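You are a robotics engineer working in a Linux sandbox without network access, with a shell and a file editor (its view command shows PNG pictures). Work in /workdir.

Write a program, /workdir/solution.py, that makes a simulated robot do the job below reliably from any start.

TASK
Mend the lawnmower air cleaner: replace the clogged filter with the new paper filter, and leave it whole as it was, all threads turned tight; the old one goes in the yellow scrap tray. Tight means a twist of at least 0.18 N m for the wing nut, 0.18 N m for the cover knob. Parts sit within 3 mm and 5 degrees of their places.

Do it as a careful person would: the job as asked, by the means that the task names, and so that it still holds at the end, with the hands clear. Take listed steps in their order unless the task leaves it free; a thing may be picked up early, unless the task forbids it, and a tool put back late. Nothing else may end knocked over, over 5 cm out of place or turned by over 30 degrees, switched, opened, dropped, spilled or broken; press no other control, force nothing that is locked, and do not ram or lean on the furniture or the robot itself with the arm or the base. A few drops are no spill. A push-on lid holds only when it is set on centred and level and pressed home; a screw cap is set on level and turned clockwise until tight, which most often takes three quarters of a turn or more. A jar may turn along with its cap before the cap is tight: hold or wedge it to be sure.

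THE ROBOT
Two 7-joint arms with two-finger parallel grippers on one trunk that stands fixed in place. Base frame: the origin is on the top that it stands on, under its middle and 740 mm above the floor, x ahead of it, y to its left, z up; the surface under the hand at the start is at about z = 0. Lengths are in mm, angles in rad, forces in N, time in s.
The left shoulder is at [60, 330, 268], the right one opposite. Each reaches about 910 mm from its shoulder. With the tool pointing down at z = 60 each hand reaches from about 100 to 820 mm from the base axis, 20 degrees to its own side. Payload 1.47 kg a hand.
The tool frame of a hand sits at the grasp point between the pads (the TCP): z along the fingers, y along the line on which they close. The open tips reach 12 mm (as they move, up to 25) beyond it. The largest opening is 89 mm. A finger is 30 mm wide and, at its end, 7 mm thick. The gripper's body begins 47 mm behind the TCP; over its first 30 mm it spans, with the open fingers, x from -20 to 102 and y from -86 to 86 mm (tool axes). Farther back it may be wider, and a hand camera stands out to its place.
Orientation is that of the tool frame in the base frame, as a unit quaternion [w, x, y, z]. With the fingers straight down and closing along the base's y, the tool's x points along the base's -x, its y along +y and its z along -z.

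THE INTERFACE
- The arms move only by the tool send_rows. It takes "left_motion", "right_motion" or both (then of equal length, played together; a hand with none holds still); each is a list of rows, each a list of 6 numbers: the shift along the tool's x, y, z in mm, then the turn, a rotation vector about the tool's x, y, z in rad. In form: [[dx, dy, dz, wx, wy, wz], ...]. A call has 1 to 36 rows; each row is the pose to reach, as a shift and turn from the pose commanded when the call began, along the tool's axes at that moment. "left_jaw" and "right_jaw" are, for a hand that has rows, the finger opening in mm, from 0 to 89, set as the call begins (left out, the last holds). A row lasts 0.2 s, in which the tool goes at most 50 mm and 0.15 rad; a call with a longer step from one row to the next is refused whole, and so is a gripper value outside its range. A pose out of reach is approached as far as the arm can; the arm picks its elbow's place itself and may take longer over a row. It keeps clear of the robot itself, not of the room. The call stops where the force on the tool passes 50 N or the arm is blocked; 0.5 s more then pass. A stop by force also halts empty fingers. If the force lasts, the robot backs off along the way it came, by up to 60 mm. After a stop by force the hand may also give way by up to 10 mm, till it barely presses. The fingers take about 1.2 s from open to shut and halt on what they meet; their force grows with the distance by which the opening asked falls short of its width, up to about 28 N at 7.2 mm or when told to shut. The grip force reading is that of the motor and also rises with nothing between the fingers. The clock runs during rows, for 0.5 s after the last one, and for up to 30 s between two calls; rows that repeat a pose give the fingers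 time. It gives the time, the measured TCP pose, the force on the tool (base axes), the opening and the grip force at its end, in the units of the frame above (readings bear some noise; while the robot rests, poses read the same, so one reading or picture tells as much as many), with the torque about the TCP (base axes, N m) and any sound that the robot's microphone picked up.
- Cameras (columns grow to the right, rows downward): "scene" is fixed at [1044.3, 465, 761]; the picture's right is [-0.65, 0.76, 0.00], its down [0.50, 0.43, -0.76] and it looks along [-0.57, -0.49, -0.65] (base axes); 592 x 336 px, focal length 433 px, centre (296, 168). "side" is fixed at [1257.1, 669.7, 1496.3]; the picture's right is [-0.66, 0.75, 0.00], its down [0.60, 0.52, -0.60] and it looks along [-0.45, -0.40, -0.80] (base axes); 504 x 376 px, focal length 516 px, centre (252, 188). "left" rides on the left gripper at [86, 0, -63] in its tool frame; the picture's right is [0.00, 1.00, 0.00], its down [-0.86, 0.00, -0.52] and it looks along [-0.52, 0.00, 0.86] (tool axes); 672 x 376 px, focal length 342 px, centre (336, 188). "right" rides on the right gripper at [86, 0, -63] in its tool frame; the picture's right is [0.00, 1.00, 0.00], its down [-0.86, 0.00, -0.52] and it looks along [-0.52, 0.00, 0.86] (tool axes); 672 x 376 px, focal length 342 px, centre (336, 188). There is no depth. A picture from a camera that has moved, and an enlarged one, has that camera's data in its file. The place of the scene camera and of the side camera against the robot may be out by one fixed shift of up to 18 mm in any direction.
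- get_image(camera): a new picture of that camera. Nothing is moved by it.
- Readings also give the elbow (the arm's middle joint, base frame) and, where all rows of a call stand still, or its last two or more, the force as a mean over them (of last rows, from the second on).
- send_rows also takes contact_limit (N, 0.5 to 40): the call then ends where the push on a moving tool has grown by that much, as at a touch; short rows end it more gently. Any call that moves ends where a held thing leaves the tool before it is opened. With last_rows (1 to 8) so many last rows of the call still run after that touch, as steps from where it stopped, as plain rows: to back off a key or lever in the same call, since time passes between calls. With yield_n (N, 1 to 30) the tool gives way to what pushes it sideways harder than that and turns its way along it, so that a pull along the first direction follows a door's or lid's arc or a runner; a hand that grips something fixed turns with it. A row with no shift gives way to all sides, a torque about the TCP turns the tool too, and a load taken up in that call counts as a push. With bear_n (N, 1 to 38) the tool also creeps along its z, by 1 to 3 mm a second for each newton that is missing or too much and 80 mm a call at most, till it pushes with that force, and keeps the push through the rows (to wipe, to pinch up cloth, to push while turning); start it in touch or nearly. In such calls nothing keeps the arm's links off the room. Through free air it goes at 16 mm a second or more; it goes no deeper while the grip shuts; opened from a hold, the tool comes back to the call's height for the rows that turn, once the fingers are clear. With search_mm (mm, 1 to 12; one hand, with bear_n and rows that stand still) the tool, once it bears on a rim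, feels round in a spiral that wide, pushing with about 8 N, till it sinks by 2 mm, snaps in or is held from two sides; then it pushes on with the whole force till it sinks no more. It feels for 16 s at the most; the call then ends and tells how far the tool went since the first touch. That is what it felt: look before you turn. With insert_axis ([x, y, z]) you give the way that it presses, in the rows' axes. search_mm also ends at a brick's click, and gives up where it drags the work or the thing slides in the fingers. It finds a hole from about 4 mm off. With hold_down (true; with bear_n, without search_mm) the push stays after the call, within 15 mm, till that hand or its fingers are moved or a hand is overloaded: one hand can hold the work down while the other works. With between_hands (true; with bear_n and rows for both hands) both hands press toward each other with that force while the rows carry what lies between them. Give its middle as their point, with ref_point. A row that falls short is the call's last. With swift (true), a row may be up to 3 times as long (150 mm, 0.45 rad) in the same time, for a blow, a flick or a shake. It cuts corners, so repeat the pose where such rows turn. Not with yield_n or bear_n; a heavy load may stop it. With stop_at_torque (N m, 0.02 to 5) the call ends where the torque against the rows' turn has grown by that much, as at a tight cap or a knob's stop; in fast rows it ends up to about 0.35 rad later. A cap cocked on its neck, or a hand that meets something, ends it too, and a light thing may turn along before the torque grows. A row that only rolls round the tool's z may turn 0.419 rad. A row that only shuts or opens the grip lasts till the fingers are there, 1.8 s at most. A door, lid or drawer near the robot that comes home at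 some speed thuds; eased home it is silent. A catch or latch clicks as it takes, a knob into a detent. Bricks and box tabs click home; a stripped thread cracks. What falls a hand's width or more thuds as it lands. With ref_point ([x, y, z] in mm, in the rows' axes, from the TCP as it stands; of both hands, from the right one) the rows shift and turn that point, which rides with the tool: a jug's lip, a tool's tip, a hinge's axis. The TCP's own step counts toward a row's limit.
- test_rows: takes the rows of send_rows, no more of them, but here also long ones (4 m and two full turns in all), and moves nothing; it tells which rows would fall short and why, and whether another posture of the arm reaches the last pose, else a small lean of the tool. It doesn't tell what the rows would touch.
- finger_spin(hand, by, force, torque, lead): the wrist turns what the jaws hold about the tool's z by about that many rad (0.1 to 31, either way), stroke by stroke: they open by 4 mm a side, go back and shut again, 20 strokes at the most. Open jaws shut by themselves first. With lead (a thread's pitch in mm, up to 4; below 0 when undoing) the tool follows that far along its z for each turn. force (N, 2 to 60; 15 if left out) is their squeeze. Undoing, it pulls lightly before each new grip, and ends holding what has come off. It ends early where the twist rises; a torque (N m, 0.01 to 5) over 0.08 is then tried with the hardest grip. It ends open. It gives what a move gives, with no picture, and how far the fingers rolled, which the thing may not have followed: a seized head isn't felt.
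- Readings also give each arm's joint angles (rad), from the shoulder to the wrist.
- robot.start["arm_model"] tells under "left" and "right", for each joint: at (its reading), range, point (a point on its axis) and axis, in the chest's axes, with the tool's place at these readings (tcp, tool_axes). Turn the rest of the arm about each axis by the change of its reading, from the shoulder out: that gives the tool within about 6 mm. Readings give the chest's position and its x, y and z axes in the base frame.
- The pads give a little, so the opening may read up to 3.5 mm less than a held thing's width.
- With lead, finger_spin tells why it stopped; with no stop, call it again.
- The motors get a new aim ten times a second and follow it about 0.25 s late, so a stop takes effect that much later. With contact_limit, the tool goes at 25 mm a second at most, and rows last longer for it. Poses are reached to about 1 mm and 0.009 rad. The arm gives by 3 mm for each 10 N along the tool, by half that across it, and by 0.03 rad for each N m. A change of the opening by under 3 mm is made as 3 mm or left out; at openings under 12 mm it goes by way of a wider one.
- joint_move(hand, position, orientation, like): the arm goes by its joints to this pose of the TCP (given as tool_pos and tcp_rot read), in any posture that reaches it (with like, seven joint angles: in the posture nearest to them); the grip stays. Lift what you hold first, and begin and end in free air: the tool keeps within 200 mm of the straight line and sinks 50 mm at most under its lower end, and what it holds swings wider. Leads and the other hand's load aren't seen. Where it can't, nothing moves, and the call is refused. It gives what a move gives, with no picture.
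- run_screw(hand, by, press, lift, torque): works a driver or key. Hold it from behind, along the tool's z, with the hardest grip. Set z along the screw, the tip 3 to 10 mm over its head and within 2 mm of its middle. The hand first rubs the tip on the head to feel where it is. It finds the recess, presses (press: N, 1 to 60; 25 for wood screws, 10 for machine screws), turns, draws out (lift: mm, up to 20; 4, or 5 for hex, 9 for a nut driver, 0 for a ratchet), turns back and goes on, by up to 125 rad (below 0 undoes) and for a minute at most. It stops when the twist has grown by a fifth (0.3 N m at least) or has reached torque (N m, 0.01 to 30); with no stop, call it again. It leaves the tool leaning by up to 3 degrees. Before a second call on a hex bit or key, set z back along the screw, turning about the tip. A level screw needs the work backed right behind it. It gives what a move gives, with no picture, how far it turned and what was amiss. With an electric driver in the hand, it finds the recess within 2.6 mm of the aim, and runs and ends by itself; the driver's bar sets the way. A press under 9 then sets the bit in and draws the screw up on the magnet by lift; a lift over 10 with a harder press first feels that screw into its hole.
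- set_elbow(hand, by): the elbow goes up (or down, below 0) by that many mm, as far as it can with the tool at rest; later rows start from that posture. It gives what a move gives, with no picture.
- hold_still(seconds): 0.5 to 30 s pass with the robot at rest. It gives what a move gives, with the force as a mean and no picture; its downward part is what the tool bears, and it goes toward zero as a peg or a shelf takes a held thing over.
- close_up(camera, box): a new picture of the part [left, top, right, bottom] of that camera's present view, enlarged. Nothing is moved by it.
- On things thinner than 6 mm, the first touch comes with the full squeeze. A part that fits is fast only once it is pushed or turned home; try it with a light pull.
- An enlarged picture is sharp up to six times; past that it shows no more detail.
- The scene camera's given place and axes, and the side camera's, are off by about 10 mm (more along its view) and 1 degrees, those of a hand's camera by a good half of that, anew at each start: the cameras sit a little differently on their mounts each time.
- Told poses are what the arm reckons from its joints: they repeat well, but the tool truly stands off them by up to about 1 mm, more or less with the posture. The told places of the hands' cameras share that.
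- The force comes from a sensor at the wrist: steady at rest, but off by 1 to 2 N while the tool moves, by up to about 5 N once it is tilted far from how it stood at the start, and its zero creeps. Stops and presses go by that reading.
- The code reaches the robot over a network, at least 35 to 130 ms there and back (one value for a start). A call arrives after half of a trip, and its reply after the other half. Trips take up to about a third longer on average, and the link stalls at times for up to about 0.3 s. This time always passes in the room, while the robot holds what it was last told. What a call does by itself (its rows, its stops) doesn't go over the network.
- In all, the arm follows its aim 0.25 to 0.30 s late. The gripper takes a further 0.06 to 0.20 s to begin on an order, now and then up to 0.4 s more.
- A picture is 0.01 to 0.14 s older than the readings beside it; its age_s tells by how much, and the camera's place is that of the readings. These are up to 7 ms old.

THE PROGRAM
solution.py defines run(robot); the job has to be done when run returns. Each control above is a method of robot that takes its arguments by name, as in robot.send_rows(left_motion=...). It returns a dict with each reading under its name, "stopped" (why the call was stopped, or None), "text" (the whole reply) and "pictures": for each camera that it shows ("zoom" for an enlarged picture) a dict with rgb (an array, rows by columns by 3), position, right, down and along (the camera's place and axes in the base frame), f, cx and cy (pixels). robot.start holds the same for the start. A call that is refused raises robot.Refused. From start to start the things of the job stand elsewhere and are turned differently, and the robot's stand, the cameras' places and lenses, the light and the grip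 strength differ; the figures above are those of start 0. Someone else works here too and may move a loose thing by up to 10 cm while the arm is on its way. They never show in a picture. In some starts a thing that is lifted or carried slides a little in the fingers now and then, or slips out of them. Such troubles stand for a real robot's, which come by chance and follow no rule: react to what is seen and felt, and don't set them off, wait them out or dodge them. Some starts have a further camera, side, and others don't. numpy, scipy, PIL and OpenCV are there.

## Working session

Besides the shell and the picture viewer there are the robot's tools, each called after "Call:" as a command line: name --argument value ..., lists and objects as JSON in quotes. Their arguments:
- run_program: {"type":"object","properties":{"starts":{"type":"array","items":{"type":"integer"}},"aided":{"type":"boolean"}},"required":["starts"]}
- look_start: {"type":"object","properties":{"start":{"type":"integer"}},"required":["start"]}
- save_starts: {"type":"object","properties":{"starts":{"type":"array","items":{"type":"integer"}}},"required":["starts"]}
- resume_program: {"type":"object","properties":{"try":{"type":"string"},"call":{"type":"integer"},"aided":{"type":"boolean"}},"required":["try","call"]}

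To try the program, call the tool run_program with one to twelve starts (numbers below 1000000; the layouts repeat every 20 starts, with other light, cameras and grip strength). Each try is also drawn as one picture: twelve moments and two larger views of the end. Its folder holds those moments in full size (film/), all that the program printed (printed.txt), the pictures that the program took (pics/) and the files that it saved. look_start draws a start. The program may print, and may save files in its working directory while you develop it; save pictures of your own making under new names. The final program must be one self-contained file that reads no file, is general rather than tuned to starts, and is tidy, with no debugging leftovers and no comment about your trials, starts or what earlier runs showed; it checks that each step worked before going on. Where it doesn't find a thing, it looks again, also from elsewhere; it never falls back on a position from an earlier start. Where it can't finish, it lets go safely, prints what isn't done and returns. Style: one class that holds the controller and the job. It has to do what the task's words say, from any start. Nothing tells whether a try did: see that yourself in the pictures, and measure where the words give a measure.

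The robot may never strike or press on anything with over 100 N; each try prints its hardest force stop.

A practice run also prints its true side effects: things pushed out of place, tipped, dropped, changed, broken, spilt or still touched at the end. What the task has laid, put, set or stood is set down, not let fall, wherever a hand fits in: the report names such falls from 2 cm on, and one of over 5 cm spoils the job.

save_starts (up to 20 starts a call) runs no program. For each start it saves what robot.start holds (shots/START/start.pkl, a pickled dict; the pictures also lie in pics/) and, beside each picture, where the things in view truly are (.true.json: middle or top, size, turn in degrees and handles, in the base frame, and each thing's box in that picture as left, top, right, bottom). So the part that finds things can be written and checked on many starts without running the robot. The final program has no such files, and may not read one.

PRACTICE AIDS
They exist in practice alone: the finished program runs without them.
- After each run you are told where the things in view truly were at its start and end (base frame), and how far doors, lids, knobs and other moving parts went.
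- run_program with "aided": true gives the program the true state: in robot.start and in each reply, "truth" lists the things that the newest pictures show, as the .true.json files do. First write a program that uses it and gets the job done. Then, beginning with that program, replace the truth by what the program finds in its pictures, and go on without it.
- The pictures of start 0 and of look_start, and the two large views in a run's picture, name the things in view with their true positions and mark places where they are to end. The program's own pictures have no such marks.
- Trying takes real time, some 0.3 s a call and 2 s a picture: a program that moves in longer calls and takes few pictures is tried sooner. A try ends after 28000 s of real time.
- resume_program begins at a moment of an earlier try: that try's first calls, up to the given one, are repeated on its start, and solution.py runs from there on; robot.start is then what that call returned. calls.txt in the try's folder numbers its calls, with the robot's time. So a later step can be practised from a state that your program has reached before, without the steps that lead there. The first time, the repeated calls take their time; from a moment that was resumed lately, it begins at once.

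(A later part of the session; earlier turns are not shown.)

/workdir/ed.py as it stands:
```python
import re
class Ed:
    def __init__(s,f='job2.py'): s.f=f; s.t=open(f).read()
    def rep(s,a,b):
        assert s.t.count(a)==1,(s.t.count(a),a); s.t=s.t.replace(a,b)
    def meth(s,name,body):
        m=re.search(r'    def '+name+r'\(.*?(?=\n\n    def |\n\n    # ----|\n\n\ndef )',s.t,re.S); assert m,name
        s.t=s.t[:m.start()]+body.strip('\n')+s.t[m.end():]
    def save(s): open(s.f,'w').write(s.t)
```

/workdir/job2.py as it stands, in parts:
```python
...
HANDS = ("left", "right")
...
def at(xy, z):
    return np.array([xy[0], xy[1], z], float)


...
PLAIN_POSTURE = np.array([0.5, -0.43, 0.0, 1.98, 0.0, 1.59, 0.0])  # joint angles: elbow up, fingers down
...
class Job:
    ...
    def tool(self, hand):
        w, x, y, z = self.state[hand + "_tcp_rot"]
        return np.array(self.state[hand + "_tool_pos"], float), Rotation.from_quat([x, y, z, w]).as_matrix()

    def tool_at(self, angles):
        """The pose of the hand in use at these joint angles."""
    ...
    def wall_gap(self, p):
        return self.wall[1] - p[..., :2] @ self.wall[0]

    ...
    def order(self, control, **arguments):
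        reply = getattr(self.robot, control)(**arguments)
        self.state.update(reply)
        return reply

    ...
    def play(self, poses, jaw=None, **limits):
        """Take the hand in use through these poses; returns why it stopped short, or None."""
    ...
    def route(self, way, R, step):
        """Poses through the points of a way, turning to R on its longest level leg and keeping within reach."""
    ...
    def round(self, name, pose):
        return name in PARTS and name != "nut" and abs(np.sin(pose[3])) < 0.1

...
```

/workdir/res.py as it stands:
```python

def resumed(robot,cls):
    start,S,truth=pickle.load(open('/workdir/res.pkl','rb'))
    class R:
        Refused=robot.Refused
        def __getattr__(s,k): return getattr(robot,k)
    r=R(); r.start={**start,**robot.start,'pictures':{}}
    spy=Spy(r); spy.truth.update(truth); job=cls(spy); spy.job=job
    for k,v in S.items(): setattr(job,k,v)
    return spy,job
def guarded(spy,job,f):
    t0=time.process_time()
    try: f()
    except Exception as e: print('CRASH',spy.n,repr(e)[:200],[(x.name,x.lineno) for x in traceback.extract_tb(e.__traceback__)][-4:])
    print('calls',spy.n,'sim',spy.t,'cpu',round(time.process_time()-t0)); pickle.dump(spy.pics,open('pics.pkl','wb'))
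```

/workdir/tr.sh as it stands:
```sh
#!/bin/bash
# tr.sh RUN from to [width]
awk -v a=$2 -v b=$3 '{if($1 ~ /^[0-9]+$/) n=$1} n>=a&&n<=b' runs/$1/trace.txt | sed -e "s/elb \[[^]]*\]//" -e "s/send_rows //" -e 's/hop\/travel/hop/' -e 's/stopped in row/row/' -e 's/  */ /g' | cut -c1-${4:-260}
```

```bash
cd /workdir && grep -B1 -E "^[0-9]+ [0-9.]+ joint_move" runs/0[2-4]*/trace.txt | grep -v "^--" | grep -v joint_move | sed -E 's/.*runs\/([0-9a-z_]*).* lean ([0-9.]*) q (\[[^]]*\]).*/\1 \2 \3/' | awk '{print}' | grep -E "\[ ?-?[0-9.]+ +-" | head -20; echo; grep -cE " q \[ ?-?[0-9.]+ +-[0-9]" runs/0[2-4]*/trace.txt | grep -v ":0"; ./tr.sh 047_start108 74 86 200
```

```text
034_start4 0.6 [ 2.4 -1.1 -2.5]

runs/031_start12/trace.txt:1
runs/031_start4/trace.txt:3
runs/034_start4/trace.txt:1
runs/041_start108/trace.txt:3
runs/042_start108/trace.txt:2
runs/043_start108/trace.txt:3
runs/044_start108/trace.txt:4
runs/045_start108/trace.txt:3
runs/046_start108/trace.txt:4
74 276.1 r fetch/pick/lift/travel [294.6 126.4 68.1] lean 0.54 q [0. 1.1 1. ] F [2.2, -1.2, 2.6] Tz -0.08 w 32.8 knob in-hand [-1. -0. 16.] tilt 90 yaw 88.0 
75 test_rows fetch/set_down/first_in_reach/reaches every row is in reach
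76 test_rows fetch/set_down/hop/reaches every row is in reach
77 278.7 r fetch/set_down/hop [267.9 126.4 67.9] lean 0.41 q [-0.9 0.4 1.9] F [0.0, 0.3, -2.3] Tz -0.02 w 32.8 knob in-hand [-1. -1. 15.] tilt 37 yaw 177.0 
78 280.5 r fetch/set_down/hop [248.7 126.7 47.1] lean 0.95 q [-1.6 0.9 2.6] F [0.3, 0.8, -4.2] Tz -0.06 w 32.8 knob in-hand [-1. -0. 15.] tilt 4 yaw -179.0 
79 284.4 r remove/fetch/set_down/slide [248. 126.3 26.5] lean 0.95 q [-1.7 0.9 2.6] F [0.3, 0.9, -3.5] Tz -0.07 w 32.8 knob in-hand [-3. -0. 14.] tilt 5 yaw -179.0 row 16 (right hand): the force on th
80 285.6 r remove/fetch/set_down/jaws [248. 126.3 26.4] lean 0.95 q [-1.7 0.9 2.6] F [0.3, 0.9, -4.0] Tz -0.07 w 48.0 knob in-hand [-8. -0. 16.] tilt 0 yaw -180.0 
81 287.2 r remove/fetch/set_down/travel [192.6 110.7 70.9] lean 0.95 q [-1.5 1. 2.6] F [0.3, 0.6, -4.3] Tz -0.05 w 48.0 None ["right hand out of reach, approached as far as the arm can: row 5 (row 5: 
82 289.8 r fetch/set_down/travel/go_home [191.1 110.5 330. ] lean 0.95 q [-1. 1.1 1.8] F [0.4, 0.7, -4.1] Tz -0.07 w 48.0 None 
83 292.6 joint_move r fetch/set_down/travel/go_home [ 360.3 -166.2 394.7] lean 0.01 q [-0. 1.6 0. ] F [-0.1, 0.0, -0.2] Tz 0.0 w 48.0 None 
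TROUBLE a pose was out of reach
84 test_rows fetch/pick/first_in_reach/reaches every row is in reach
85 295.3 r fetch/pick/hop [266.2 111.3 394.9] lean 0.0 q [-0. 1.6 -0.3] F [-0.6, 0.3, -0.3] Tz 0.0 w 53.2 None 
86 297.5 r fetch/pick/hop [258.2 130.9 132.6] lean 0.01 q [-0.1 0.9 -0.2] F [0.0, -0.1, 0.3] Tz 0.0 w 53.2 None 
```

```bash
cd /workdir && tail -3 runs/044_start108/calls.txt; grep -B2 -A1 -E "^[0-9]+ [0-9.]+ joint_move" runs/034_start4/trace.txt | grep -B1 -A2 "\[ 2.4 -1.1" | cut -c1-220
cat > x7.py <<'EOF'

def run(robot):
    spy,j=resumed(robot,Dropper); j.left=0; j.hand='left'; j.aim={h:j.tool(h) for h in HANDS}
    def q(): return np.round(j.state['left_joint angles'],2)
    def go(a):
        p,R=j.tool_at(a); x,y,z,w=Rotation.from_matrix(R).as_quat()
        try: j.order('joint_move',hand='left',position=p.tolist(),orientation=[w,x,y,z],like=list(map(float,a))); print('ok',np.round(a,2),q(),p.round()); return True
        except robot.Refused as e: print('no',np.round(a,2),p.round(),e)
    def f():
        a=np.array(j.state['left_joint angles']); print(a)
        for t in (0.33,0.5,0.67,1):
            if go(a+t*(PLAIN_POSTURE-a)): break
        else:
            for b in (0.1,0.3,0.6,1.0):
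                c=a.copy(); c[5]=b
                if go(c): break
        go(PLAIN_POSTURE)
    guarded(spy,j,f)
EOF
cat job2.py dbg2.py har2.py res.py x7.py > solution.py
```

```text
141 287.2 s send_rows
142 288.7 s joint_move
143 290.4 s joint_move
207 406.5 send_rows l recover/recover [128.3  19.9  92.3] lean 0.6 q [ 1.9  0.2 -1.8] elb [ -7. 387. 552.] F [-0.3, -0.4, -0.4] Tz 0.05 w 45.5 None   
208 409.8 send_rows l look_around/first_in_reach/mind_wrist/go_home [127.8  20.7 330.2] lean 0.6 q [ 2.4 -1.1 -2.5] elb [226. 421. 497.] F [-0.2, -0.5, -0.5] Tz 0.06 w 45.5 None   
209 414.5 joint_move l look_around/first_in_reach/mind_wrist/go_home [350.4 165.1 379.7] lean 0.0 q [ 0.   1.6 -0. ] elb [-15. 372. 553.] F [-0.1, -0.2, -1.0] Tz 0.02 w 45.5 None   
210 test_rows examine/look_around/first_in_reach/reaches every row is in reach
```

Call:
resume_program --try "044_start108" --call 143 --aided true

```text
start 108: the program ran to its end; ended at 295 s after 6 calls; force stops 0; side effects: ac knob is still touched; picture: runs/048_start108/film.png
truly, at the start (base frame, mm): mower carburettor middle [337.0, -6.0, 84.0], turned -144.0 degrees; paper filter middle [189.0, -177.0, 26.0], turned -164.0 degrees; air filter cover middle [337.0, -6.0, 113.0], turned -144.0 degrees; cover knob middle [337.0, -6.0, 163.0], turned -144.0 degrees; yellow scrap tray top [515.0, 150.0, 4.0], turned -135.0 degrees; yellow scrap tray middle [515.0, 150.0, 18.0], turned -135.0 degrees; leaflet middle [586.0, -74.0, 133.0], turned -138.0 degrees; pliers middle [282.0, 355.0, 8.0], turned -137.0 degrees
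truly, at the end (base frame, mm): mower carburettor middle [339.0, -18.0, 84.0], turned -144.0 degrees; paper filter middle [189.0, -177.0, 26.0], turned -164.0 degrees; air filter cover middle [341.0, -25.0, 127.0], turned -131.0 degrees; wing nut middle [339.0, -18.0, 137.0], turned -143.0 degrees; cover knob middle [349.0, 173.0, 379.0], turned -47.0 degrees; yellow scrap tray top [515.0, 150.0, 4.0], turned -135.0 degrees; leaflet middle [586.0, -74.0, 133.0], turned -138.0 degrees; yellow scrap tray middle [515.0, 150.0, 18.0], turned -135.0 degrees; pliers middle [282.0, 355.0, 8.0], turned -137.0 degrees
[ 1.703 -0.393 -0.942  1.663  1.71  -0.351 -1.691]
no [ 1.31 -0.41 -0.63  1.77  1.15  0.29 -1.13] [537.  59. 709.] it found no way there; nothing moved
no [ 1.1  -0.41 -0.47  1.82  0.86  0.62 -0.85] [478.  15. 659.] it found no way there; nothing moved
no [ 0.9  -0.42 -0.31  1.88  0.56  0.95 -0.56] [430.  13. 564.] it found no way there; nothing moved
no [ 0.5  -0.43  0.    1.98  0.    1.59  0.  ] [361. 166. 394.] it found no way there; nothing moved
ok [ 1.7  -0.39 -0.94  1.66  1.71  0.1  -1.69] [ 1.61 -0.35 -0.9   1.67  1.72  0.15 -1.66] [586.  60. 684.]
ok [ 0.5  -0.43  0.    1.98  0.    1.59  0.  ] [ 0.5  -0.43  0.    1.98 -0.01  1.59  0.  ] [361. 166. 394.]
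calls 2 sim 295.2 cpu 0
```

```bash
cd /workdir && cat > p23.py <<'EOF'
from ed import Ed
e=Ed()
e.meth("go_home",'''
    def go_home(self):
        """Rise, and take the arm by its joints to a plain posture; where it finds no way, try some way toward that first."""
        hand, (p, R) = self.hand, self.aim[self.hand]
        self.play(self.route([at(p, max(p[2], 330))], R, 30))
        for shares in np.random.default_rng(0).uniform(0, 1, (30, 7)) ** 2:
            angles = np.array(self.state[hand + "_joint angles"])
            if self.take_posture(PLAIN_POSTURE):
                return
            self.take_posture(angles + shares * (PLAIN_POSTURE - angles))
        raise RuntimeError("the arm found no way back to a plain posture")

    def take_posture(self, angles):
        p, R = self.tool_at(angles)
        x, y, z, w = Rotation.from_matrix(R).as_quat()
        if p[2] > 320 and self.wall_gap(p) > 150:
            with contextlib.suppress(self.robot.Refused):
                self.order("joint_move", hand=self.hand, position=p.tolist(), orientation=[w, x, y, z], like=angles.tolist())
                self.aim[self.hand] = self.tool(self.hand)
                return True
        return False
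''')
e.save()
EOF
python p23.py; cat > x7.py <<'EOF'

def run(robot):
    spy,j=resumed(robot,Dropper); j.left=0; j.hand='left'; j.aim={h:j.tool(h) for h in HANDS}
    def q(): return np.round(j.state['left_joint angles'],1)
    def f():
        j.go_home(); print(q())
    guarded(spy,j,f)
EOF
cat job2.py dbg2.py har2.py res.py x7.py > solution.py
grep -h "NOTE wall" runs/03[3-9]*/trace.txt | sed -E 's/.*array\(\[ *([^,]*), *([^]]*)\]\), (np.float64\()?([0-9.]*).*/\1 \2 \4/' | awk '{a=$3-(361*$1+166*$2); b=$3-(361*$1-166*$2); print (a<b?a:b)}' | sort -n | head -5
```

```text
188.709
196.7
214.706
214.772
215.549
```

Call:
resume_program --try "041_start108" --call 139 --aided true

```text
start 108: the program ran to its end; ended at 291 s after 6 calls; force stops 0; side effects: ac knob is still touched; picture: runs/049_start108/film.png
truly, at the start (base frame, mm): mower carburettor middle [337.0, -6.0, 84.0], turned -144.0 degrees; paper filter middle [189.0, -177.0, 26.0], turned -164.0 degrees; air filter cover middle [337.0, -6.0, 113.0], turned -144.0 degrees; cover knob middle [337.0, -6.0, 163.0], turned -144.0 degrees; yellow scrap tray top [515.0, 150.0, 4.0], turned -135.0 degrees; yellow scrap tray middle [515.0, 150.0, 18.0], turned -135.0 degrees; leaflet middle [586.0, -74.0, 133.0], turned -138.0 degrees; pliers middle [282.0, 355.0, 8.0], turned -137.0 degrees
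truly, at the end (base frame, mm): mower carburettor middle [339.0, -18.0, 84.0], turned -144.0 degrees; paper filter middle [189.0, -177.0, 26.0], turned -164.0 degrees; air filter cover middle [341.0, -25.0, 127.0], turned -131.0 degrees; wing nut middle [339.0, -18.0, 137.0], turned -143.0 degrees; cover knob middle [349.0, 173.0, 378.0], turned -47.0 degrees; yellow scrap tray top [515.0, 150.0, 4.0], turned -135.0 degrees; leaflet middle [586.0, -74.0, 133.0], turned -138.0 degrees; yellow scrap tray middle [515.0, 150.0, 18.0], turned -135.0 degrees; pliers middle [282.0, 355.0, 8.0], turned -137.0 degrees
[ 0.5 -0.4  0.   2.   0.   1.6  0. ]
calls 3 sim 291.1 cpu 0
```

```bash
cd /workdir && cat runs/049_start108/trace.txt | cut -c1-200; cat job2.py dbg2.py har2.py > solution.py
```

```text
1 284.1 send_rows l guarded/go_home [311.4  31.9 329.5] lean 1.14 q [ 2.2 -0.2 -2.5] elb [ 71. 527. 491.] F [-0.3, -0.2, 0.4] Tz 0.04 w 32.8 None   
REFUSED joint_move guarded/go_home/take_posture it found no way there; nothing moved
REFUSED joint_move guarded/go_home/take_posture it found no way there; nothing moved
REFUSED joint_move guarded/go_home/take_posture it found no way there; nothing moved
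2 287.0 joint_move l guarded/go_home/take_posture [150.  -20.8 765.8] lean 2.19 q [ 2.2  1.1 -2.4] elb [-29. 465. 518.] F [1.3, 0.3, 1.2] Tz -0.11 w 32.8 None   
   MOVED knob [315.  25. 311.] [150. -41. 766.]
3 291.1 joint_move l guarded/go_home/take_posture [360.8 166.  393.7] lean 0.0 q [0.  1.6 0. ] elb [ -6. 365. 556.] F [0.2, -0.5, -0.4] Tz 0.0 w 32.8 None   
```

```bash
cd /workdir && cat > p24.py <<'EOF'
from ed import Ed
e=Ed()
e.meth("go_home",'''
    def go_home(self):
        """Rise, and take the arm by its joints to a plain posture, by way of others if it finds no direct way."""
        hand, (p, R) = self.hand, self.aim[self.hand]
        self.play(self.route([at(p, max(p[2], 330))], R, 30))
        for shares in np.random.default_rng(0).uniform(0, 1, (30, 7)) ** 2:
            if self.take_posture(PLAIN_POSTURE):
                return
            between = shares * PLAIN_POSTURE + (1 - shares) * self.state[hand + "_joint angles"]
            p = self.tool_at(between)[0]
            if p[2] > 320 and self.wall_gap(p) > 200:
                self.take_posture(between)
        raise RuntimeError("the arm found no way back to a plain posture")
''')
e.meth("take_posture",'''
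    def take_posture(self, angles):
        p, R = self.tool_at(angles)
        x, y, z, w = Rotation.from_matrix(R).as_quat()
        try:
            self.order("joint_move", hand=self.hand, position=p.tolist(), orientation=[w, x, y, z], like=angles.tolist())
        except self.robot.Refused:
            return False
        self.aim[self.hand] = self.tool(self.hand)
        return True
''')
e.save()
EOF
python p24.py; cp job2.py job2_k.py; cat job2.py dbg2.py har2.py > solution.py; python -c "import solution"
```

```text
(no output)
```

Call:
run_program --starts '[201,207,209,213]' --aided true

```text
start 201: the program ran to its end; ended at 898 s after 354 calls; force stops 0; side effects: none; picture: runs/050_start201/film.png
truly, at the start (base frame, mm): mower carburettor middle [357.0, 60.0, 84.0], turned -88.0 degrees; paper filter middle [386.0, -177.0, 26.0], turned -145.0 degrees; air filter cover middle [357.0, 60.0, 113.0], turned -88.0 degrees; cover knob middle [357.0, 60.0, 163.0], turned -88.0 degrees; yellow scrap tray top [458.0, 270.0, 4.0], turned -90.0 degrees; yellow scrap tray middle [458.0, 270.0, 18.0], turned -90.0 degrees; pliers middle [148.0, 250.0, 8.0], turned -92.0 degrees
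truly, at the end (base frame, mm): mower carburettor middle [357.0, 60.0, 84.0], turned -88.0 degrees; paper filter middle [357.0, 61.0, 104.0], turned -120.0 degrees; air filter cover middle [201.0, -71.0, 41.0], turned -103.0 degrees; wing nut middle [379.0, 77.0, 29.0], turned 38.0 degrees; cover knob middle [200.0, 79.0, 10.0], turned 87.0 degrees; clogged filter middle [478.0, 252.0, 30.0], turned -72.0 degrees; yellow scrap tray top [458.0, 254.0, 4.0], turned -106.0 degrees; yellow scrap tray middle [458.0, 254.0, 18.0], turned -106.0 degrees

 c116 nut: 0
 c185 nut: 90(!est -90 d210 c215) 90(!est 90 d208 c227) {c232 the grip missed the nut} 90(!est 90 d211 c245) {c249 the fingers touched something on the way to the } 90P<89>(!est 90 d36 c339) {c341 no way of reaching the nut was found} {c343 no way of reaching the nut was found} {c345 no way of reaching the nut was found} {c347 no way of reaching the nut was found} {c349 no way of reaching the nut was found} {c351 no way of reaching the nut was found} {c353 no way of reaching the nut was found}Not done: fit the nut, fit the cover, fit the knob.
main left calls 354 sim 897.6 cpu 209

start 207: the program ran to its end; ended at 537 s after 328 calls; force stops 0; side effects: none; picture: runs/050_start207/film.png
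truly, at the start (base frame, mm): mower carburettor middle [332.0, -43.0, 84.0], turned -97.0 degrees; paper filter middle [400.0, -203.0, 26.0], turned -2.0 degrees; air filter cover middle [332.0, -43.0, 113.0], turned -97.0 degrees; cover knob middle [332.0, -43.0, 163.0], turned -97.0 degrees; yellow scrap tray top [458.0, 270.0, 4.0], turned -90.0 degrees; leaflet middle [634.0, 69.0, 133.0], turned -91.0 degrees; yellow scrap tray middle [458.0, 270.0, 18.0], turned -90.0 degrees
truly, at the end (base frame, mm): mower carburettor middle [332.0, -43.0, 84.0], turned -97.0 degrees; paper filter middle [400.0, -203.0, 26.0], turned -2.0 degrees; air filter cover middle [331.0, -43.0, 113.0], turned -95.0 degrees; cover knob middle [190.0, 20.0, 10.0], turned 82.0 degrees; yellow scrap tray top [458.0, 270.0, 4.0], turned -90.0 degrees; leaflet middle [634.0, 69.0, 133.0], turned -91.0 degrees; yellow scrap tray middle [458.0, 270.0, 18.0], turned -90.0 degrees; pliers middle [148.0, 250.0, 8.0], turned -92.0 degrees

 c63 cover: {c95 the carburettor could not be located} {c124 the carburettor could not be located} {c153 the carburettor could not be located} {c182 the carburettor could not be located} {c211 the carburettor could not be located} {c240 the carburettor could not be located} {c269 the carburettor could not be located} {c298 the carburettor could not be located} {c327 the carburettor could not be located}Not done: take off the cover, take off the nut, put the old filter in the tray, fit the new filter, fit the nut, fit the cover, fit the knob.
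main left calls 328 sim 536.8 cpu 93

start 209: the program ran to its end; ended at 1997 s after 1001 calls; force stops 0; side effects: ac nut is still touched; picture: runs/050_start209/film.png
truly, at the start (base frame, mm): mower carburettor middle [248.0, -37.0, 84.0], turned -100.0 degrees; paper filter middle [359.0, -242.0, 26.0], turned 120.0 degrees; air filter cover middle [248.0, -37.0, 113.0], turned -100.0 degrees; cover knob middle [248.0, -37.0, 163.0], turned -100.0 degrees; yellow scrap tray top [358.0, 170.0, 4.0], turned -90.0 degrees; yellow scrap tray middle [358.0, 170.0, 18.0], turned -90.0 degrees; leaflet middle [555.0, -86.0, 133.0], turned -92.0 degrees
truly, at the end (base frame, mm): mower carburettor middle [248.0, -36.0, 84.0], turned -99.0 degrees; paper filter middle [248.0, -36.0, 111.0], turned 178.0 degrees; air filter cover middle [391.0, -19.0, 41.0], turned -93.0 degrees; wing nut middle [288.0, -207.0, 16.0], turned -149.0 degrees; cover knob middle [402.0, -125.0, 10.0], turned -105.0 degrees; clogged filter middle [361.0, 169.0, 30.0], turned -17.0 degrees; yellow scrap tray top [358.0, 170.0, 4.0], turned -90.0 degrees; leaflet middle [555.0, -86.0, 133.0], turned -92.0 degrees; yellow scrap tray middle [358.0, 170.0, 18.0], turned -90.0 degrees; pliers middle [48.0, 150.0, 8.0], turned -92.0 degrees
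 {c47 the knob is stuck} [stud 168 t0]
 c62 knob: {c191 a pose was out of reach} {c429 the knob is nowhere to be seen} 180<162> 90 0
 c659 cover: 90
 c797 new filter: 90<45> 0
 c878 new filter: 90 180(!est 0 d0 c919) {c953 the nut did not catch its thread} 0 {c977 the nut slipped out of the fingers} 131CRASH 1001 KeyError('cap') [('travel', 334), ('play', 1433), ('play', 289), ('order', 1416)]
main left calls 1001 sim 1996.5 cpu 337

start 213: the program ran to its end; ended at 1033 s after 597 calls; force stops 0; side effects: none; picture: runs/050_start213/film.png
truly, at the start (base frame, mm): mower carburettor middle [188.0, -48.0, 84.0], turned -90.0 degrees; paper filter middle [191.0, -267.0, 26.0], turned 30.0 degrees; air filter cover middle [188.0, -48.0, 113.0], turned -90.0 degrees; cover knob middle [188.0, -48.0, 163.0], turned -90.0 degrees; yellow scrap tray top [208.0, 220.0, 4.0], turned -90.0 degrees; leaflet middle [453.0, 74.0, 133.0], turned -89.0 degrees
truly, at the end (base frame, mm): mower carburettor middle [188.0, -48.0, 84.0], turned -90.0 degrees; paper filter middle [191.0, -267.0, 26.0], turned 30.0 degrees; air filter cover middle [189.0, -48.0, 113.0], turned -91.0 degrees; cover knob middle [300.0, -200.0, 10.0], turned 57.0 degrees; yellow scrap tray top [208.0, 220.0, 4.0], turned -90.0 degrees; leaflet middle [453.0, 74.0, 133.0], turned -89.0 degrees; yellow scrap tray middle [208.0, 220.0, 18.0], turned -90.0 degrees

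 c49 knob: 90 {c81 a pose was out of reach} {c102 the cover slipped out of the fingers} {c134 the carburettor could not be located} {c207 the carburettor could not be located} {c273 the carburettor could not be located} {c333 the carburettor could not be located} {c399 the carburettor could not be located} {c465 the carburettor could not be located} {c494 the carburettor could not be located} {c523 the carburettor could not be located} {c596 the carburettor could not be located}Not done: take off the cover, take off the nut, put the old filter in the tray, fit the new filter, fit the nut, fit the cover, fit the knob.
main left calls 597 sim 1033.4 cpu 165
```

```bash
cd /workdir && ./tr.sh 050_start207 58 80 230; echo; ./tr.sh 050_start213 94 112 230
```

```text
58 170.1 l remove/fetch/pick/travel [331.7 -41.9 205.5] lean 0.01 q [ 0. 1. -0.] F [-0.1, 0.1, -0.3] Tz 0.01 w 67.6 None 
59 174.0 l remove/fetch/pick/slide [332. -42.3 160. ] lean 0.01 q [-0. 0.9 -0. ] F [0.0, -0.2, -0.4] Tz 0.0 w 67.6 None 
60 176.2 l fetch/pick/shut/jaws [331.8 -42.2 159.8] lean 0.01 q [-0. 0.9 -0. ] F [0.0, -0.3, -0.3] Tz 0.01 w 47.6 None 
61 177.3 l pick/lift/<genexpr>/slide [332.4 -42.4 170.4] lean 0.01 q [-0. 0.9 -0. ] F [0.0, -0.1, -1.4] Tz 0.0 w 47.6 cover in-hand [ 0. -0. 46.] tilt 0 yaw -97.0 
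62 179.8 l fetch/pick/lift/travel [331.5 -42.9 271.5] lean 0.0 q [ 0. 1.2 -0. ] F [-0.1, -0.1, -1.4] Tz 0.0 w 47.6 cover in-hand [ 0. -0. 47.] tilt 0 yaw -97.0 
63 181.8 l remove/set_down/hop [323.1 36.4 283.6] lean 0.01 q [ 0. 1.2 -0. ] F [0.1, -0.2, -0.6] Tz 0.0 w 67.2 cover in-hand [ 63. 47. 171.] tilt 0 yaw -95.0 ['heard: thud']
TROUBLE slip
64 183.7 l recover/jaws [323.4 36. 283.6] lean 0.0 q [ 0. 1.2 -0. ] F [0.0, -0.2, -0.5] Tz 0.0 w 0.0 cover in-hand [ 63. 47. 171.] tilt 0 yaw -95.0 
65 188.3 hold_still l recover [323.4 36. 283.6] lean 0.0 q [ 0. 1.2 -0. ] F [0.1, -0.1, -0.6] Tz -0.01 w 0.0 cover in-hand [ 63. 47. 171.] tilt 0 yaw -95.0 
66 190.0 l recover/jaws [323.4 36. 283.6] lean 0.0 q [ 0. 1.2 -0. ] F [0.0, -0.1, -0.6] Tz 0.0 w 46.4 None 
67 get_image fetch/examine/examine/look taken
68 192.1 l view_carburettor/look_at_stud/hop [324.9 -32.8 227.5] lean 0.0 q [ 0. 1.1 -0. ] F [0.0, -0.1, -0.2] Tz 0.01 w 46.4 None 
69 get_image on_stud/view_carburettor/look_at_stud/look taken
 NOTE carburettor 0.30 0.13 d[-0.5 0.9] h264/-97.0 tip0.0 z0 | 0.30 0.14 d[-0.2 0.6] h264/-97.0 tip0.0 z0
 NOTE carburettor 0.30 0.13 d[-0.3 0.5] h263/-97.0 tip0.0 z0 | 0.19 0.10 d[-1.3 1.7] h208/-97.0 tip0.0 z0 | 0.05 0.10 d[-447.7 -17.7] h265/-97.0 tip0.0 z0 | 0.05 0.03 d[-370.1 -9.2] h252/-97.0 tip0.0 z0
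70 195.5 l view_carburettor/look_at_stud/hop [336.6 -31.4 228.7] lean 0.0 q [ 0. 1.1 -1. ] F [-0.2, -0.1, -0.4] Tz 0.0 w 46.4 None 
71 get_image on_stud/view_carburettor/look_at_stud/look taken
 NOTE carburettor 0.29 0.15 d[ 3.2 11.4] h262/-97.0 tip0.0 z0 | 0.29 0.16 d[ 3.2 11.4] h262/-97.0 tip0.0 z0
 NOTE carburettor 0.29 0.15 d[ 3.2 11.4] h262/-97.0 tip0.0 z0 | 0.17 0.09 d[-0.3 0.3] h323/-97.0 tip0.0 z0
72 test_rows view_carburettor/find/tour/reaches every row is in reach
73 199.1 l find/tour/hop [331.6 -43.2 319.5] lean 0.0 q [ 0. 1.4 -1.6] F [-0.1, 0.0, -0.6] Tz 0.0 w 88.8 None 
74 get_image view_carburettor/find/tour/look taken
 NOTE carburettor 0.32 0.13 d[0.2 0.8] h263/-97.0 tip0.0 z0 | 0.31 0.13 d[3. 0.8] h263/-97.0 tip0.0 z0
 NOTE carburettor 0.19 0.12 d[-16.9 -10.5] h325/-97.0 tip0.0 z0 | 0.18 0.11 d[-16.8 -11. ] h305/-97.0 tip0.0 z0
75 test_rows view_carburettor/find/tour/reaches every row is in reach
76 201.9 l find/tour/hop [332.4 -42.4 319.9] lean 0.0 q [ 0. 1.4 -0. ] F [-0.2, -0.2, -0.4] Tz 0.0 w 88.8 None 
77 get_image view_carburettor/find/tour/look taken
 NOTE carburettor 0.32 0.15 d[-0.5 1. ] h264/-97.0 tip0.0 z0 | 0.32 0.14 d[-1.8 2.9] h263/-97.0 tip0.0 z0
 NOTE carburettor 0.32 0.14 d[-0.6 1.1] h264/-97.0 tip0.0 z0 | 0.17 0.09 d[5.2 8.6] h201/-97.0 tip0.0 z0 | 0.09 0.07 d[-452.2 -68.7] h271/-97.0 tip0.0 z0 | 0.09 0.09 d[-285. 391.] h324/-97.0 tip0.0 z0
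78 test_rows view_carburettor/find/tour/reaches every row is in reach
79 205.4 l find/tour/hop [332.3 -41.7 319.9] lean 0.0 q [0. 1.4 1.6] F [-0.2, -0.1, -0.5] Tz 0.0 w 88.8 None 
80 get_image view_carburettor/find/tour/look taken
 NOTE carburettor 0.32 0.17 d[-1. 0.7] h263/-97.0 tip0.0 z0 | 0.28 0.13 d[ -2.3 -11.8] h263/-97.0 tip0.0 z0
 NOTE carburettor 0.32 0.17 d[-0.9 0.6] h263/-97.0 tip0.0 z0 | 0.20 0.11 d[15.8 9.5] h323/-97.0 tip0.0 z0 | 0.09 0.07 d[-454.3 -167. ] h270/-97.0 tip0.0 z0 | 0.09 0.06 d[-480.9 175.4] h361/-97.0 tip0.0 z0

94 237.0 l view_carburettor/look_at_stud/hop [184.1 -37.1 227.8] lean 0.01 q [ 0.1 1.1 -0.1] F [0.3, -0.3, -0.1] Tz 0.01 w 48.0 None 
95 get_image on_stud/view_carburettor/look_at_stud/look taken
 NOTE carburettor 0.68 0.30 d[ 1. -0.5] h270/-90.0 tip0.0 z0 | 0.67 0.29 d[ 1. -0.5] h270/-90.0 tip0.0 z0
 NOTE cover -1.00 0.80 d[ 0.6 -0.3] h0/-90.0 tip0.0 z72
96 test_rows fetch/pick/first_in_reach/reaches every row is in reach
97 238.7 l fetch/pick/hop [188.5 -48.5 204.8] lean 0.0 q [ 0.1 1. -0. ] F [0.1, -0.5, -0.3] Tz 0.0 w 68.0 None 
98 239.5 l remove/fetch/pick/travel [188.8 -48.1 204.9] lean 0.0 q [ 0.1 1. -0. ] F [-0.4, -0.5, 0.0] Tz 0.01 w 68.0 None 
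99 243.1 l remove/fetch/pick/slide [188.7 -48.8 160. ] lean 0.0 q [0.1 0.9 0. ] F [0.1, -0.4, 0.0] Tz 0.0 w 68.0 None 
100 245.1 l fetch/pick/shut/jaws [188.8 -48.8 160.2] lean 0.0 q [0.1 0.9 0. ] F [0.1, -0.7, 0.1] Tz 0.0 w 48.0 None 
101 246.1 l pick/lift/<genexpr>/slide [188.6 -48.3 170.6] lean 0.0 q [0.1 0.9 0. ] F [-0.1, -0.5, -0.7] Tz 0.01 w 48.0 cover in-hand [-1. 0. 48.] tilt 0 yaw -90.0 
102 247.6 l fetch/pick/lift/travel [188.6 -48.6 234.3] lean 0.0 q [ 0.1 1.1 -0. ] F [0.1, -0.3, -0.5] Tz 0.0 w 31.2 cover in-hand [ -1. -1. 121.] tilt 0 yaw -91.0 row 6 (left hand): the held thing left the tool; the commanded pose
TROUBLE the cover slipped out of the fingers
103 248.4 l recover/jaws [188.6 -48.6 234.3] lean 0.0 q [ 0.1 1.1 -0. ] F [0.1, -0.8, -0.4] Tz 0.0 w 0.0 cover in-hand [ -1. -1. 121.] tilt 0 yaw -91.0 
104 253.0 hold_still l recover [188.6 -48.5 234.2] lean 0.0 q [ 0.1 1.1 -0. ] F [0.1, -0.8, -0.3] Tz 0.0 w 0.0 cover in-hand [ -1. -1. 121.] tilt 0 yaw -91.0 
105 254.4 l recover/jaws [188.6 -48.5 234.2] lean 0.0 q [ 0.1 1.1 -0. ] F [0.3, -0.8, -0.3] Tz 0.01 w 46.0 None 
106 get_image fetch/examine/examine/look taken
107 255.5 l view_carburettor/look_at_stud/hop [184.3 -36.9 228.5] lean 0.0 q [ 0.1 1.1 -0.1] F [0.0, -0.7, -0.1] Tz 0.01 w 46.0 None 
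108 get_image on_stud/view_carburettor/look_at_stud/look taken
 NOTE carburettor 0.27 0.13 d[ 0.6 -0.4] h270/-90.0 tip0.0 z0 | 0.25 0.10 d[ 1.2 11.2] h270/-90.0 tip0.0 z0
 NOTE carburettor 0.21 0.12 d[-4.2 11.7] h205/-90.0 tip0.0 z0 | 0.16 0.06 d[-9.9 0.4] h377/-90.0 tip0.0 z0 | 0.06 0.01 d[249.3 323.6] h235/-90.0 tip0.0 z0 | 0.02 0.02 d[166.7 385.4] h345/-90.0 tip0.0 z0
109 259.0 l view_carburettor/look_at_stud/hop [195.9 -38.7 228.4] lean 0.0 q [ 0.1 1.1 -1.1] F [-0.1, -0.7, 0.0] Tz 0.0 w 46.0 None 
110 get_image on_stud/view_carburettor/look_at_stud/look taken
 NOTE carburettor 0.29 0.14 d[ 0.7 -0.2] h269/-90.0 tip0.0 z0 | 0.29 0.13 d[ 0.7 -0.1] h269/-90.0 tip0.0 z0
 NOTE carburettor 0.23 0.13 d[ 8.2 10.6] h278/-90.0 tip0.0 z0 | 0.16 0.05 d[10.1 -8. ] h336/-90.0 tip0.0 z0
111 test_rows view_carburettor/find/tour/reaches every row is in reach
112 262.3 l find/tour/hop [189. -48.8 319.6] lean 0.0 q [ 0. 1.4 -1.6] F [-0.1, -0.7, -0.1] Tz 0.0 w 88.8 None 
```

```bash
cd /workdir && ./tr.sh 050_start209 36 66 230
```

```text
36 114.8 l remove/fetch/unscrew [248.1 -37.1 185.1] lean 0.0 q [0.1 1. 2.2] F [3.7, 0.3, -3.1] Tz -0.03 w 34.0 knob in-hand [ 0. -0. 18.] tilt 0 yaw 43.0 
37 119.0 l remove/fetch/unscrew [247.5 -37.9 184.4] lean 0.0 q [ 0. 1. -2.3] F [0.0, 0.0, 0.3] Tz 0.0 w 48.1 None 
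38 120.4 l fetch/unscrew/shut/jaws [247.4 -37.1 184.5] lean 0.0 q [ 0. 1. -2.3] F [-0.4, 3.9, 1.9] Tz 0.0 w 34.0 None 
39 124.2 l remove/fetch/unscrew [248.3 -36.7 185.1] lean 0.0 q [0.1 1. 2.2] F [4.0, 1.9, -2.6] Tz -0.02 w 34.0 knob in-hand [-0. -0. 17.] tilt 0 yaw -53.0 
40 128.3 l remove/fetch/unscrew [247.9 -37.8 185.6] lean 0.0 q [ 0. 1. -2.3] F [0.3, 0.1, 0.2] Tz 0.0 w 48.1 None 
41 129.7 l fetch/unscrew/shut/jaws [247.9 -37.1 185.6] lean 0.0 q [ 0. 1. -2.3] F [0.3, 2.4, 1.1] Tz 0.01 w 33.6 None 
42 133.5 l remove/fetch/unscrew [248.2 -36.9 185.9] lean 0.0 q [0.1 1. 2.2] F [2.5, 1.3, -3.2] Tz 0.0 w 33.6 knob in-hand [-0. -0. 18.] tilt 0 yaw -149.0 
43 137.8 l remove/fetch/unscrew [247.7 -37.9 186.1] lean 0.0 q [ 0. 1. -2.3] F [0.1, 0.1, 0.1] Tz 0.0 w 47.7 None 
44 139.1 l fetch/unscrew/shut/jaws [248. -37.1 186.1] lean 0.0 q [ 0. 1. -2.3] F [1.9, 1.9, 0.5] Tz -0.03 w 32.8 None 
45 142.9 l remove/fetch/unscrew [247.6 -37.4 188. ] lean 0.0 q [0.1 1. 2.3] F [2.0, 2.1, -0.2] Tz 0.0 w 32.8 knob in-hand [ 0. 0. 18.] tilt 0 yaw 114.0 
46 143.9 l remove/fetch/unscrew/slide [247.7 -38.2 196.4] lean 0.01 q [0.1 1. 2.2] F [0.6, 0.9, 1.6] Tz 0.0 w 32.8 knob in-hand [ 1. -0. 28.] tilt 0 yaw 114.0 
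47 144.9 l unscrew/lift/<genexpr>/slide [247.7 -38.2 196.4] lean 0.0 q [0.1 1. 2.2] F [0.2, 0.2, -0.1] Tz 0.0 w 32.8 knob in-hand [ 1. -0. 28.] tilt 0 yaw 114.0 row 2 (left hand): the force on the tool changed by as much as was as
TROUBLE the knob is stuck
48 146.1 l recover/jaws [247.7 -38.2 196.4] lean 0.0 q [0.1 1. 2.2] F [0.1, 0.0, 0.2] Tz 0.0 w 48.3 None 
49 149.1 l recover [247.4 -38. 257. ] lean 0.0 q [0.1 1.2 2.2] F [-0.3, 0.0, -0.4] Tz -0.01 w 48.3 None 
50 get_image fetch/examine/examine/look taken
51 153.7 l view_carburettor/look_at_stud/hop [242.4 -27.8 228.3] lean 0.0 q [ 0. 1.1 -0. ] F [0.3, -0.2, 0.3] Tz -0.01 w 48.3 None 
52 get_image on_stud/view_carburettor/look_at_stud/look taken
 NOTE carburettor 0.63 0.20 d[ 0.1 -1.5] h260/-100.0 tip0.0 z0 | 0.63 0.21 d[ 0.1 -1.5] h260/-100.0 tip0.0 z0
 NOTE knob -1.00 0.38 d[-0.3 -1.1] h0/114.0 tip0.0 z158
53 154.9 l view_carburettor/look_at_stud/hop [242.2 -27.6 228.5] lean 0.0 q [ 0. 1.1 -0. ] F [0.1, 0.1, 0.0] Tz 0.0 w 48.3 None 
54 get_image on_stud/view_carburettor/look_at_stud/look taken
 NOTE carburettor 0.64 0.23 d[-0.4 -1.2] h260/-100.0 tip0.0 z0 | 0.64 0.22 d[-0.4 -1.2] h260/-100.0 tip0.0 z0
 NOTE knob -1.00 0.42 d[-0.3 -1.1] h0/114.0 tip0.0 z158
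55 159.6 l remove/fetch/unscrew/travel [247.8 -38. 207.6] lean 0.0 q [-0. 1. -2.3] F [0.0, 0.0, -0.1] Tz -0.01 w 48.3 None 
56 161.4 l remove/fetch/unscrew/slide [248. -38.2 180.3] lean 0.0 q [-0. 0.9 -2.3] F [0.2, 0.0, 0.0] Tz 0.0 w 48.3 None 
57 162.8 l fetch/unscrew/shut/jaws [248.1 -37.1 180.1] lean 0.0 q [-0. 0.9 -2.3] F [0.6, 2.8, 1.0] Tz 0.02 w 33.6 None 
58 168.8 l remove/fetch/unscrew [249.3 -34.3 181.5] lean 0.01 q [0. 1. 2.3] F [3.1, 6.9, -1.4] Tz 0.0 w 33.6 knob in-hand [-3. -0. 12.] tilt 1 yaw -149.0 
59 169.7 l remove/fetch/unscrew/slide [249.3 -34.6 187.6] lean 0.01 q [0. 1. 2.3] F [2.5, 4.9, -2.9] Tz -0.01 w 33.6 knob in-hand [-3. -0. 12.] tilt 1 yaw -149.0 
60 170.7 l unscrew/lift/<genexpr>/slide [247.5 -37.8 200.7] lean 0.0 q [0. 1. 2.3] F [0.2, -0.2, -0.5] Tz 0.0 w 33.6 knob in-hand [-3. 1. 12.] tilt 0 yaw -150.0 
61 171.5 l fetch/unscrew/lift/travel [247.7 -37.9 209.7] lean 0.0 q [0. 1. 2.3] F [0.2, -0.1, -0.5] Tz 0.0 w 33.6 knob in-hand [-3. 0. 12.] tilt 0 yaw -150.0 
62 173.3 l remove/set_down/hop [313.9 -74.2 222.5] lean 0.0 q [-0. 1.1 2.3] F [0.2, 0.0, -0.1] Tz -0.01 w 53.1 knob in-hand [ 4. -74. 50.] tilt 40 yaw -160.0 
TROUBLE slip
63 174.9 l recover/jaws [314.1 -74.1 222.1] lean 0.0 q [-0. 1.1 2.3] F [0.0, 0.1, -0.3] Tz 0.0 w 0.0 knob in-hand [ 4. -74. 50.] tilt 40 yaw -160.0 
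64 179.4 hold_still l recover [314.1 -74.1 222.1] lean 0.0 q [-0. 1.1 2.3] F [-0.1, -0.1, -0.1] Tz -0.01 w 0.0 knob in-hand [ 4. -74. 50.] tilt 40 yaw -160.0 
65 181.2 l recover/jaws [314.1 -74.1 222. ] lean 0.0 q [-0. 1.1 2.3] F [0.1, -0.1, -0.2] Tz -0.01 w 45.6 None 
66 get_image fetch/examine/examine/look taken
```

```bash
cd /workdir && ./tr.sh 050_start209 919 956 250; grep -h "put_on_stud/slide" runs/*/trace.txt | grep "new filter" | grep -oE "tilt [0-9]+" | sort | uniq -c
```

```text
919 get_image examine/examine/look_around/look taken
 NOTE new filter 0.62 0.25 d[-0.3 -0.4] h-0/84.0 tip0.0 z0 | 0.62 0.25 d[-0.3 -0.4] h-0/84.0 tip0.0 z0 | 0.39 0.10 d[-5.5 -1.3] h360/84.0 tip0.2 z0 | 0.38 0.10 d[-4.7 -3.1] h35/84.0 tip0.2 z0 | 0.37 0.11 d[-2.5 -5.1] h68/84.0 tip0.2 z0 | 0.36 0.09 d[
920 test_rows fetch/pick/first_in_reach/reaches every row is in reach
921 1802.0 l fetch/pick/hop [514. 283.7 97.9] lean 0.01 q [-0. 0.7 0.1] F [-0.9, -0.2, 0.9] Tz 0.0 w 75.6 None 
922 get_image fetch/pick/locate/look taken
 NOTE new filter 0.59 0.20 d[-0. -0.6] h-0/84.0 tip0.0 z0 | 0.59 0.20 d[-0. -0.6] h-0/84.0 tip0.0 z0
923 1802.9 l fit/fetch/pick/travel [513.8 283.7 98.3] lean 0.01 q [-0. 0.7 0.1] F [-0.8, -0.2, 0.9] Tz -0.01 w 75.6 None 
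924 1806.7 l fit/fetch/pick/slide [514. 283.1 52.8] lean 0.01 q [-0. 0.6 0.1] F [-0.7, -0.3, 1.0] Tz 0.0 w 75.6 None 
925 1808.6 l fetch/pick/shut/jaws [514. 283.1 53. ] lean 0.01 q [-0. 0.6 0.1] F [-0.4, -0.4, 1.1] Tz 0.0 w 55.6 None 
926 1809.8 l pick/lift/<genexpr>/slide [513.7 283.5 62.7] lean 0.01 q [-0. 0.6 0.1] F [-0.8, -0.3, 0.6] Tz 0.0 w 55.6 new filter in-hand [ 0. -1. 27.] tilt 180 yaw 84.0 
927 1815.4 l view_carburettor/look_at_stud/hop [298.5 0.4 244.9] lean 0.0 q [ 0.1 1.1 -0.3] F [-0.6, -0.2, 0.6] Tz 0.0 w 55.6 new filter in-hand [-0. -1. 27.] tilt 180 yaw 22.0 
928 get_image put_on_stud/view_carburettor/look_at_stud/look taken
 NOTE carburettor 0.39 0.28 d[-1.9 -0.8] h261/-99.0 tip0.0 z0 | 0.39 0.28 d[-1.8 -0.8] h261/-99.0 tip0.0 z0
929 1817.1 l fit/put_on_stud/travel [247.7 -38.6 230.3] lean 0.0 q [ 0.1 1.1 -0.1] F [-0.4, -0.4, 0.6] Tz 0.0 w 55.6 new filter in-hand [-0. -1. 27.] tilt 180 yaw 21.0 
930 1819.7 l fit/put_on_stud/slide [248.4 -38.6 191.6] lean 0.0 q [ 0.1 1. -0.1] F [-0.9, 0.0, 0.8] Tz 0.0 w 55.6 new filter in-hand [-0. -1. 27.] tilt 179 yaw 21.0 row 10 (left hand): the force on the tool changed by as much as was asked; the comman
931 1826.1 l fit/put_on_stud [247.9 -37.8 138.3] lean 0.0 q [ 0.1 0.8 -0. ] F [-1.0, -0.2, 1.5] Tz 0.0 w 55.6 new filter in-hand [ 0. 0. 27.] tilt 179 yaw 21.0 row 2 (left hand): it sank and bears again, or is held from two sides; the commanded pose 
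932 1827.1 l fit/put_on_stud/slide [248.2 -38. 138.3] lean 0.0 q [ 0.1 0.8 -0. ] F [-0.8, 0.0, 1.8] Tz 0.0 w 55.6 new filter in-hand [ 0. -1. 27.] tilt 179 yaw 21.0 row 2 (left hand): the force on the tool changed by as much as was asked; the command
933 1844.3 l fit/put_on_stud [247.4 -36.6 137.8] lean 0.04 q [ 0.1 0.8 -0.1] F [4.3, 1.1, 7.5] Tz 0.01 w 55.6 new filter in-hand [-1. -1. 27.] tilt 179 yaw 19.0 ['the left tool went since the first touch: [-0.8, 1.5, -0.4]']
934 1845.2 l fit/put_on_stud/slide [247.5 -36.4 137.8] lean 0.04 q [ 0.1 0.8 -0.1] F [-0.3, -0.1, 1.8] Tz 0.01 w 55.2 new filter in-hand [-0. -0. 27.] tilt 179 yaw 19.0 row 2 (left hand): the force on the tool changed by as much as was asked; the com
935 1862.3 l fit/put_on_stud [247.8 -36.1 137.3] lean 0.05 q [ 0.1 0.7 -0.1] F [-1.3, -0.7, 8.7] Tz 0.0 w 55.2 new filter in-hand [-1. -0. 26.] tilt 180 yaw 16.0 ['the left tool went since the first touch: [0.1, 1.0, -0.4]']
 NOTE rests [0.37817583 2.00344612 6.40296635]
936 1863.9 l fit/jaws [248. -36.2 137.2] lean 0.05 q [ 0.1 0.7 -0.1] F [-0.6, -0.3, 1.1] Tz 0.0 w 78.3 new filter in-hand [-2. -0. 26.] tilt 180 yaw 16.0 
937 1865.3 l fit/travel [247.4 -34.9 224.6] lean 0.05 q [ 0.2 1. -0.2] F [-0.9, -0.5, 0.8] Tz 0.0 w 78.3 None 
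938 1867.1 l view_carburettor/look_at_stud/hop [241.3 -27.2 224.5] lean 0.01 q [ 0.1 1.1 -0.1] F [-0.6, -0.5, 1.1] Tz 0.0 w 78.3 None 
939 get_image on_stud/view_carburettor/look_at_stud/look taken
 NOTE carburettor 0.53 0.22 d[-2.6 1.7] h261/-99.0 tip0.0 z0 | 0.53 0.22 d[-2.7 1.7] h261/-99.0 tip0.0 z0
 NOTE new filter -1.00 0.68 d[-1.7 0.7] h0/16.0 tip0.0 z82
STEP fit ('nut',)
940 test_rows fetch/pick/first_in_reach/reaches every row is in reach
941 1872.2 l fetch/pick/hop [237.3 121.4 70.2] lean 0.0 q [ 0. 0.6 -2.1] F [-0.6, -0.4, 1.0] Tz 0.0 w 35.3 None 
942 get_image fetch/pick/locate/look taken
 NOTE nut 0.59 0.26 d[-0.5 -0.8] h282/11.0 tip0.0 z0 | 0.59 0.26 d[-0.5 -0.8] h282/11.0 tip0.0 z0
943 1873.4 l fit/fetch/pick/travel [238.2 119.1 69.7] lean 0.0 q [ 0. 0.6 -2.1] F [-0.6, -0.1, 1.1] Tz 0.0 w 35.3 None 
944 1877.0 l fit/fetch/pick/slide [238.7 119.5 25.4] lean 0.0 q [ 0. 0.4 -2.1] F [-0.6, -0.4, 1.3] Tz 0.0 w 35.3 None 
945 1878.4 l fetch/pick/shut/jaws [238.7 119.5 25.5] lean 0.0 q [ 0. 0.4 -2.1] F [-0.5, -0.4, 1.3] Tz 0.0 w 16.0 None 
946 1879.3 l pick/lift/<genexpr>/slide [238.9 119.5 36.2] lean 0.0 q [ 0. 0.4 -2.1] F [-0.5, -0.4, 0.9] Tz 0.0 w 16.0 nut in-hand [ 0. -0. 18.] tilt 0 yaw 11.0 
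947 1887.2 l view_carburettor/look_at_stud/hop [281.3 -48.1 217.4] lean 0.0 q [0.1 1.1 1.6] F [-0.4, -0.1, 0.8] Tz 0.0 w 15.1 nut in-hand [-0. -0. 18.] tilt 0 yaw -160.0 
948 1888.6 l view_carburettor/look_at_stud/hop [287.1 -70.2 217.4] lean 0.0 q [0. 1.1 2.1] F [-0.8, -0.5, 1.0] Tz 0.01 w 15.1 nut in-hand [ 0. -0. 18.] tilt 0 yaw -133.0 
949 get_image put_on_stud/view_carburettor/look_at_stud/look taken
 NOTE carburettor 0.44 0.24 d[-2.3 -0.2] h261/-99.0 tip0.0 z0 | 0.44 0.24 d[-2.3 -0.2] h261/-99.0 tip0.0 z0
950 1890.5 l fit/put_on_stud/travel [246.5 -37.5 202.1] lean 0.0 q [0.2 1. 2. ] F [-0.6, -0.2, 1.4] Tz 0.0 w 15.1 nut in-hand [ 1. 0. 18.] tilt 0 yaw -132.0 
951 1893.2 l fit/put_on_stud/slide [246.4 -38.1 162. ] lean 0.0 q [0.2 0.9 2.1] F [-0.4, -0.4, 2.0] Tz 0.0 w 15.1 nut in-hand [ 3. 0. 16.] tilt 1 yaw -138.0 row 10 (left hand): the force on the tool changed by as much as was asked; the commanded pose
 NOTE rests [-0.00506963 -0.00657838 -0.99959049]
952 1896.3 l fit/screw [248.9 -36.2 161.9] lean 0.0 q [ 0.1 0.9 -1.6] F [3.1, 1.3, 3.7] Tz 0.01 w 15.1 nut in-hand [ 1. -0. 16.] tilt 1 yaw 6.0 
953 1897.9 l fit/screw/slide [247.2 -36.4 169.4] lean 0.0 q [ 0.1 0.9 -1.6] F [1.6, 1.3, -0.1] Tz 0.0 w 15.1 nut in-hand [ 1. 0. 16.] tilt 1 yaw 6.0 
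TROUBLE the nut did not catch its thread
954 1898.7 l recover/jaws [247.2 -36.5 169.5] lean 0.0 q [ 0.1 0.9 -1.6] F [1.6, 1.2, 0.0] Tz 0.0 w 15.1 nut in-hand [ 1. 0. 16.] tilt 1 yaw 6.0 
955 1899.7 l recover/lift/<genexpr>/slide [247.1 -36.7 179.6] lean 0.0 q [ 0.1 0.9 -1.6] F [1.9, 1.4, -0.1] Tz 0.0 w 15.1 nut in-hand [ 1. 0. 17.] tilt 1 yaw 6.0 
956 1901.0 l recover/lift/travel [246.4 -37.1 208.6] lean 0.0 q [ 0.1 1. -1.7] F [-0.4, -0.2, 1.0] Tz 0.0 w 15.1 nut in-hand [ 2. -0. 17.] tilt 1 yaw 6.0 
     48 tilt 0
      3 tilt 1
      3 tilt 179
      1 tilt 2
```

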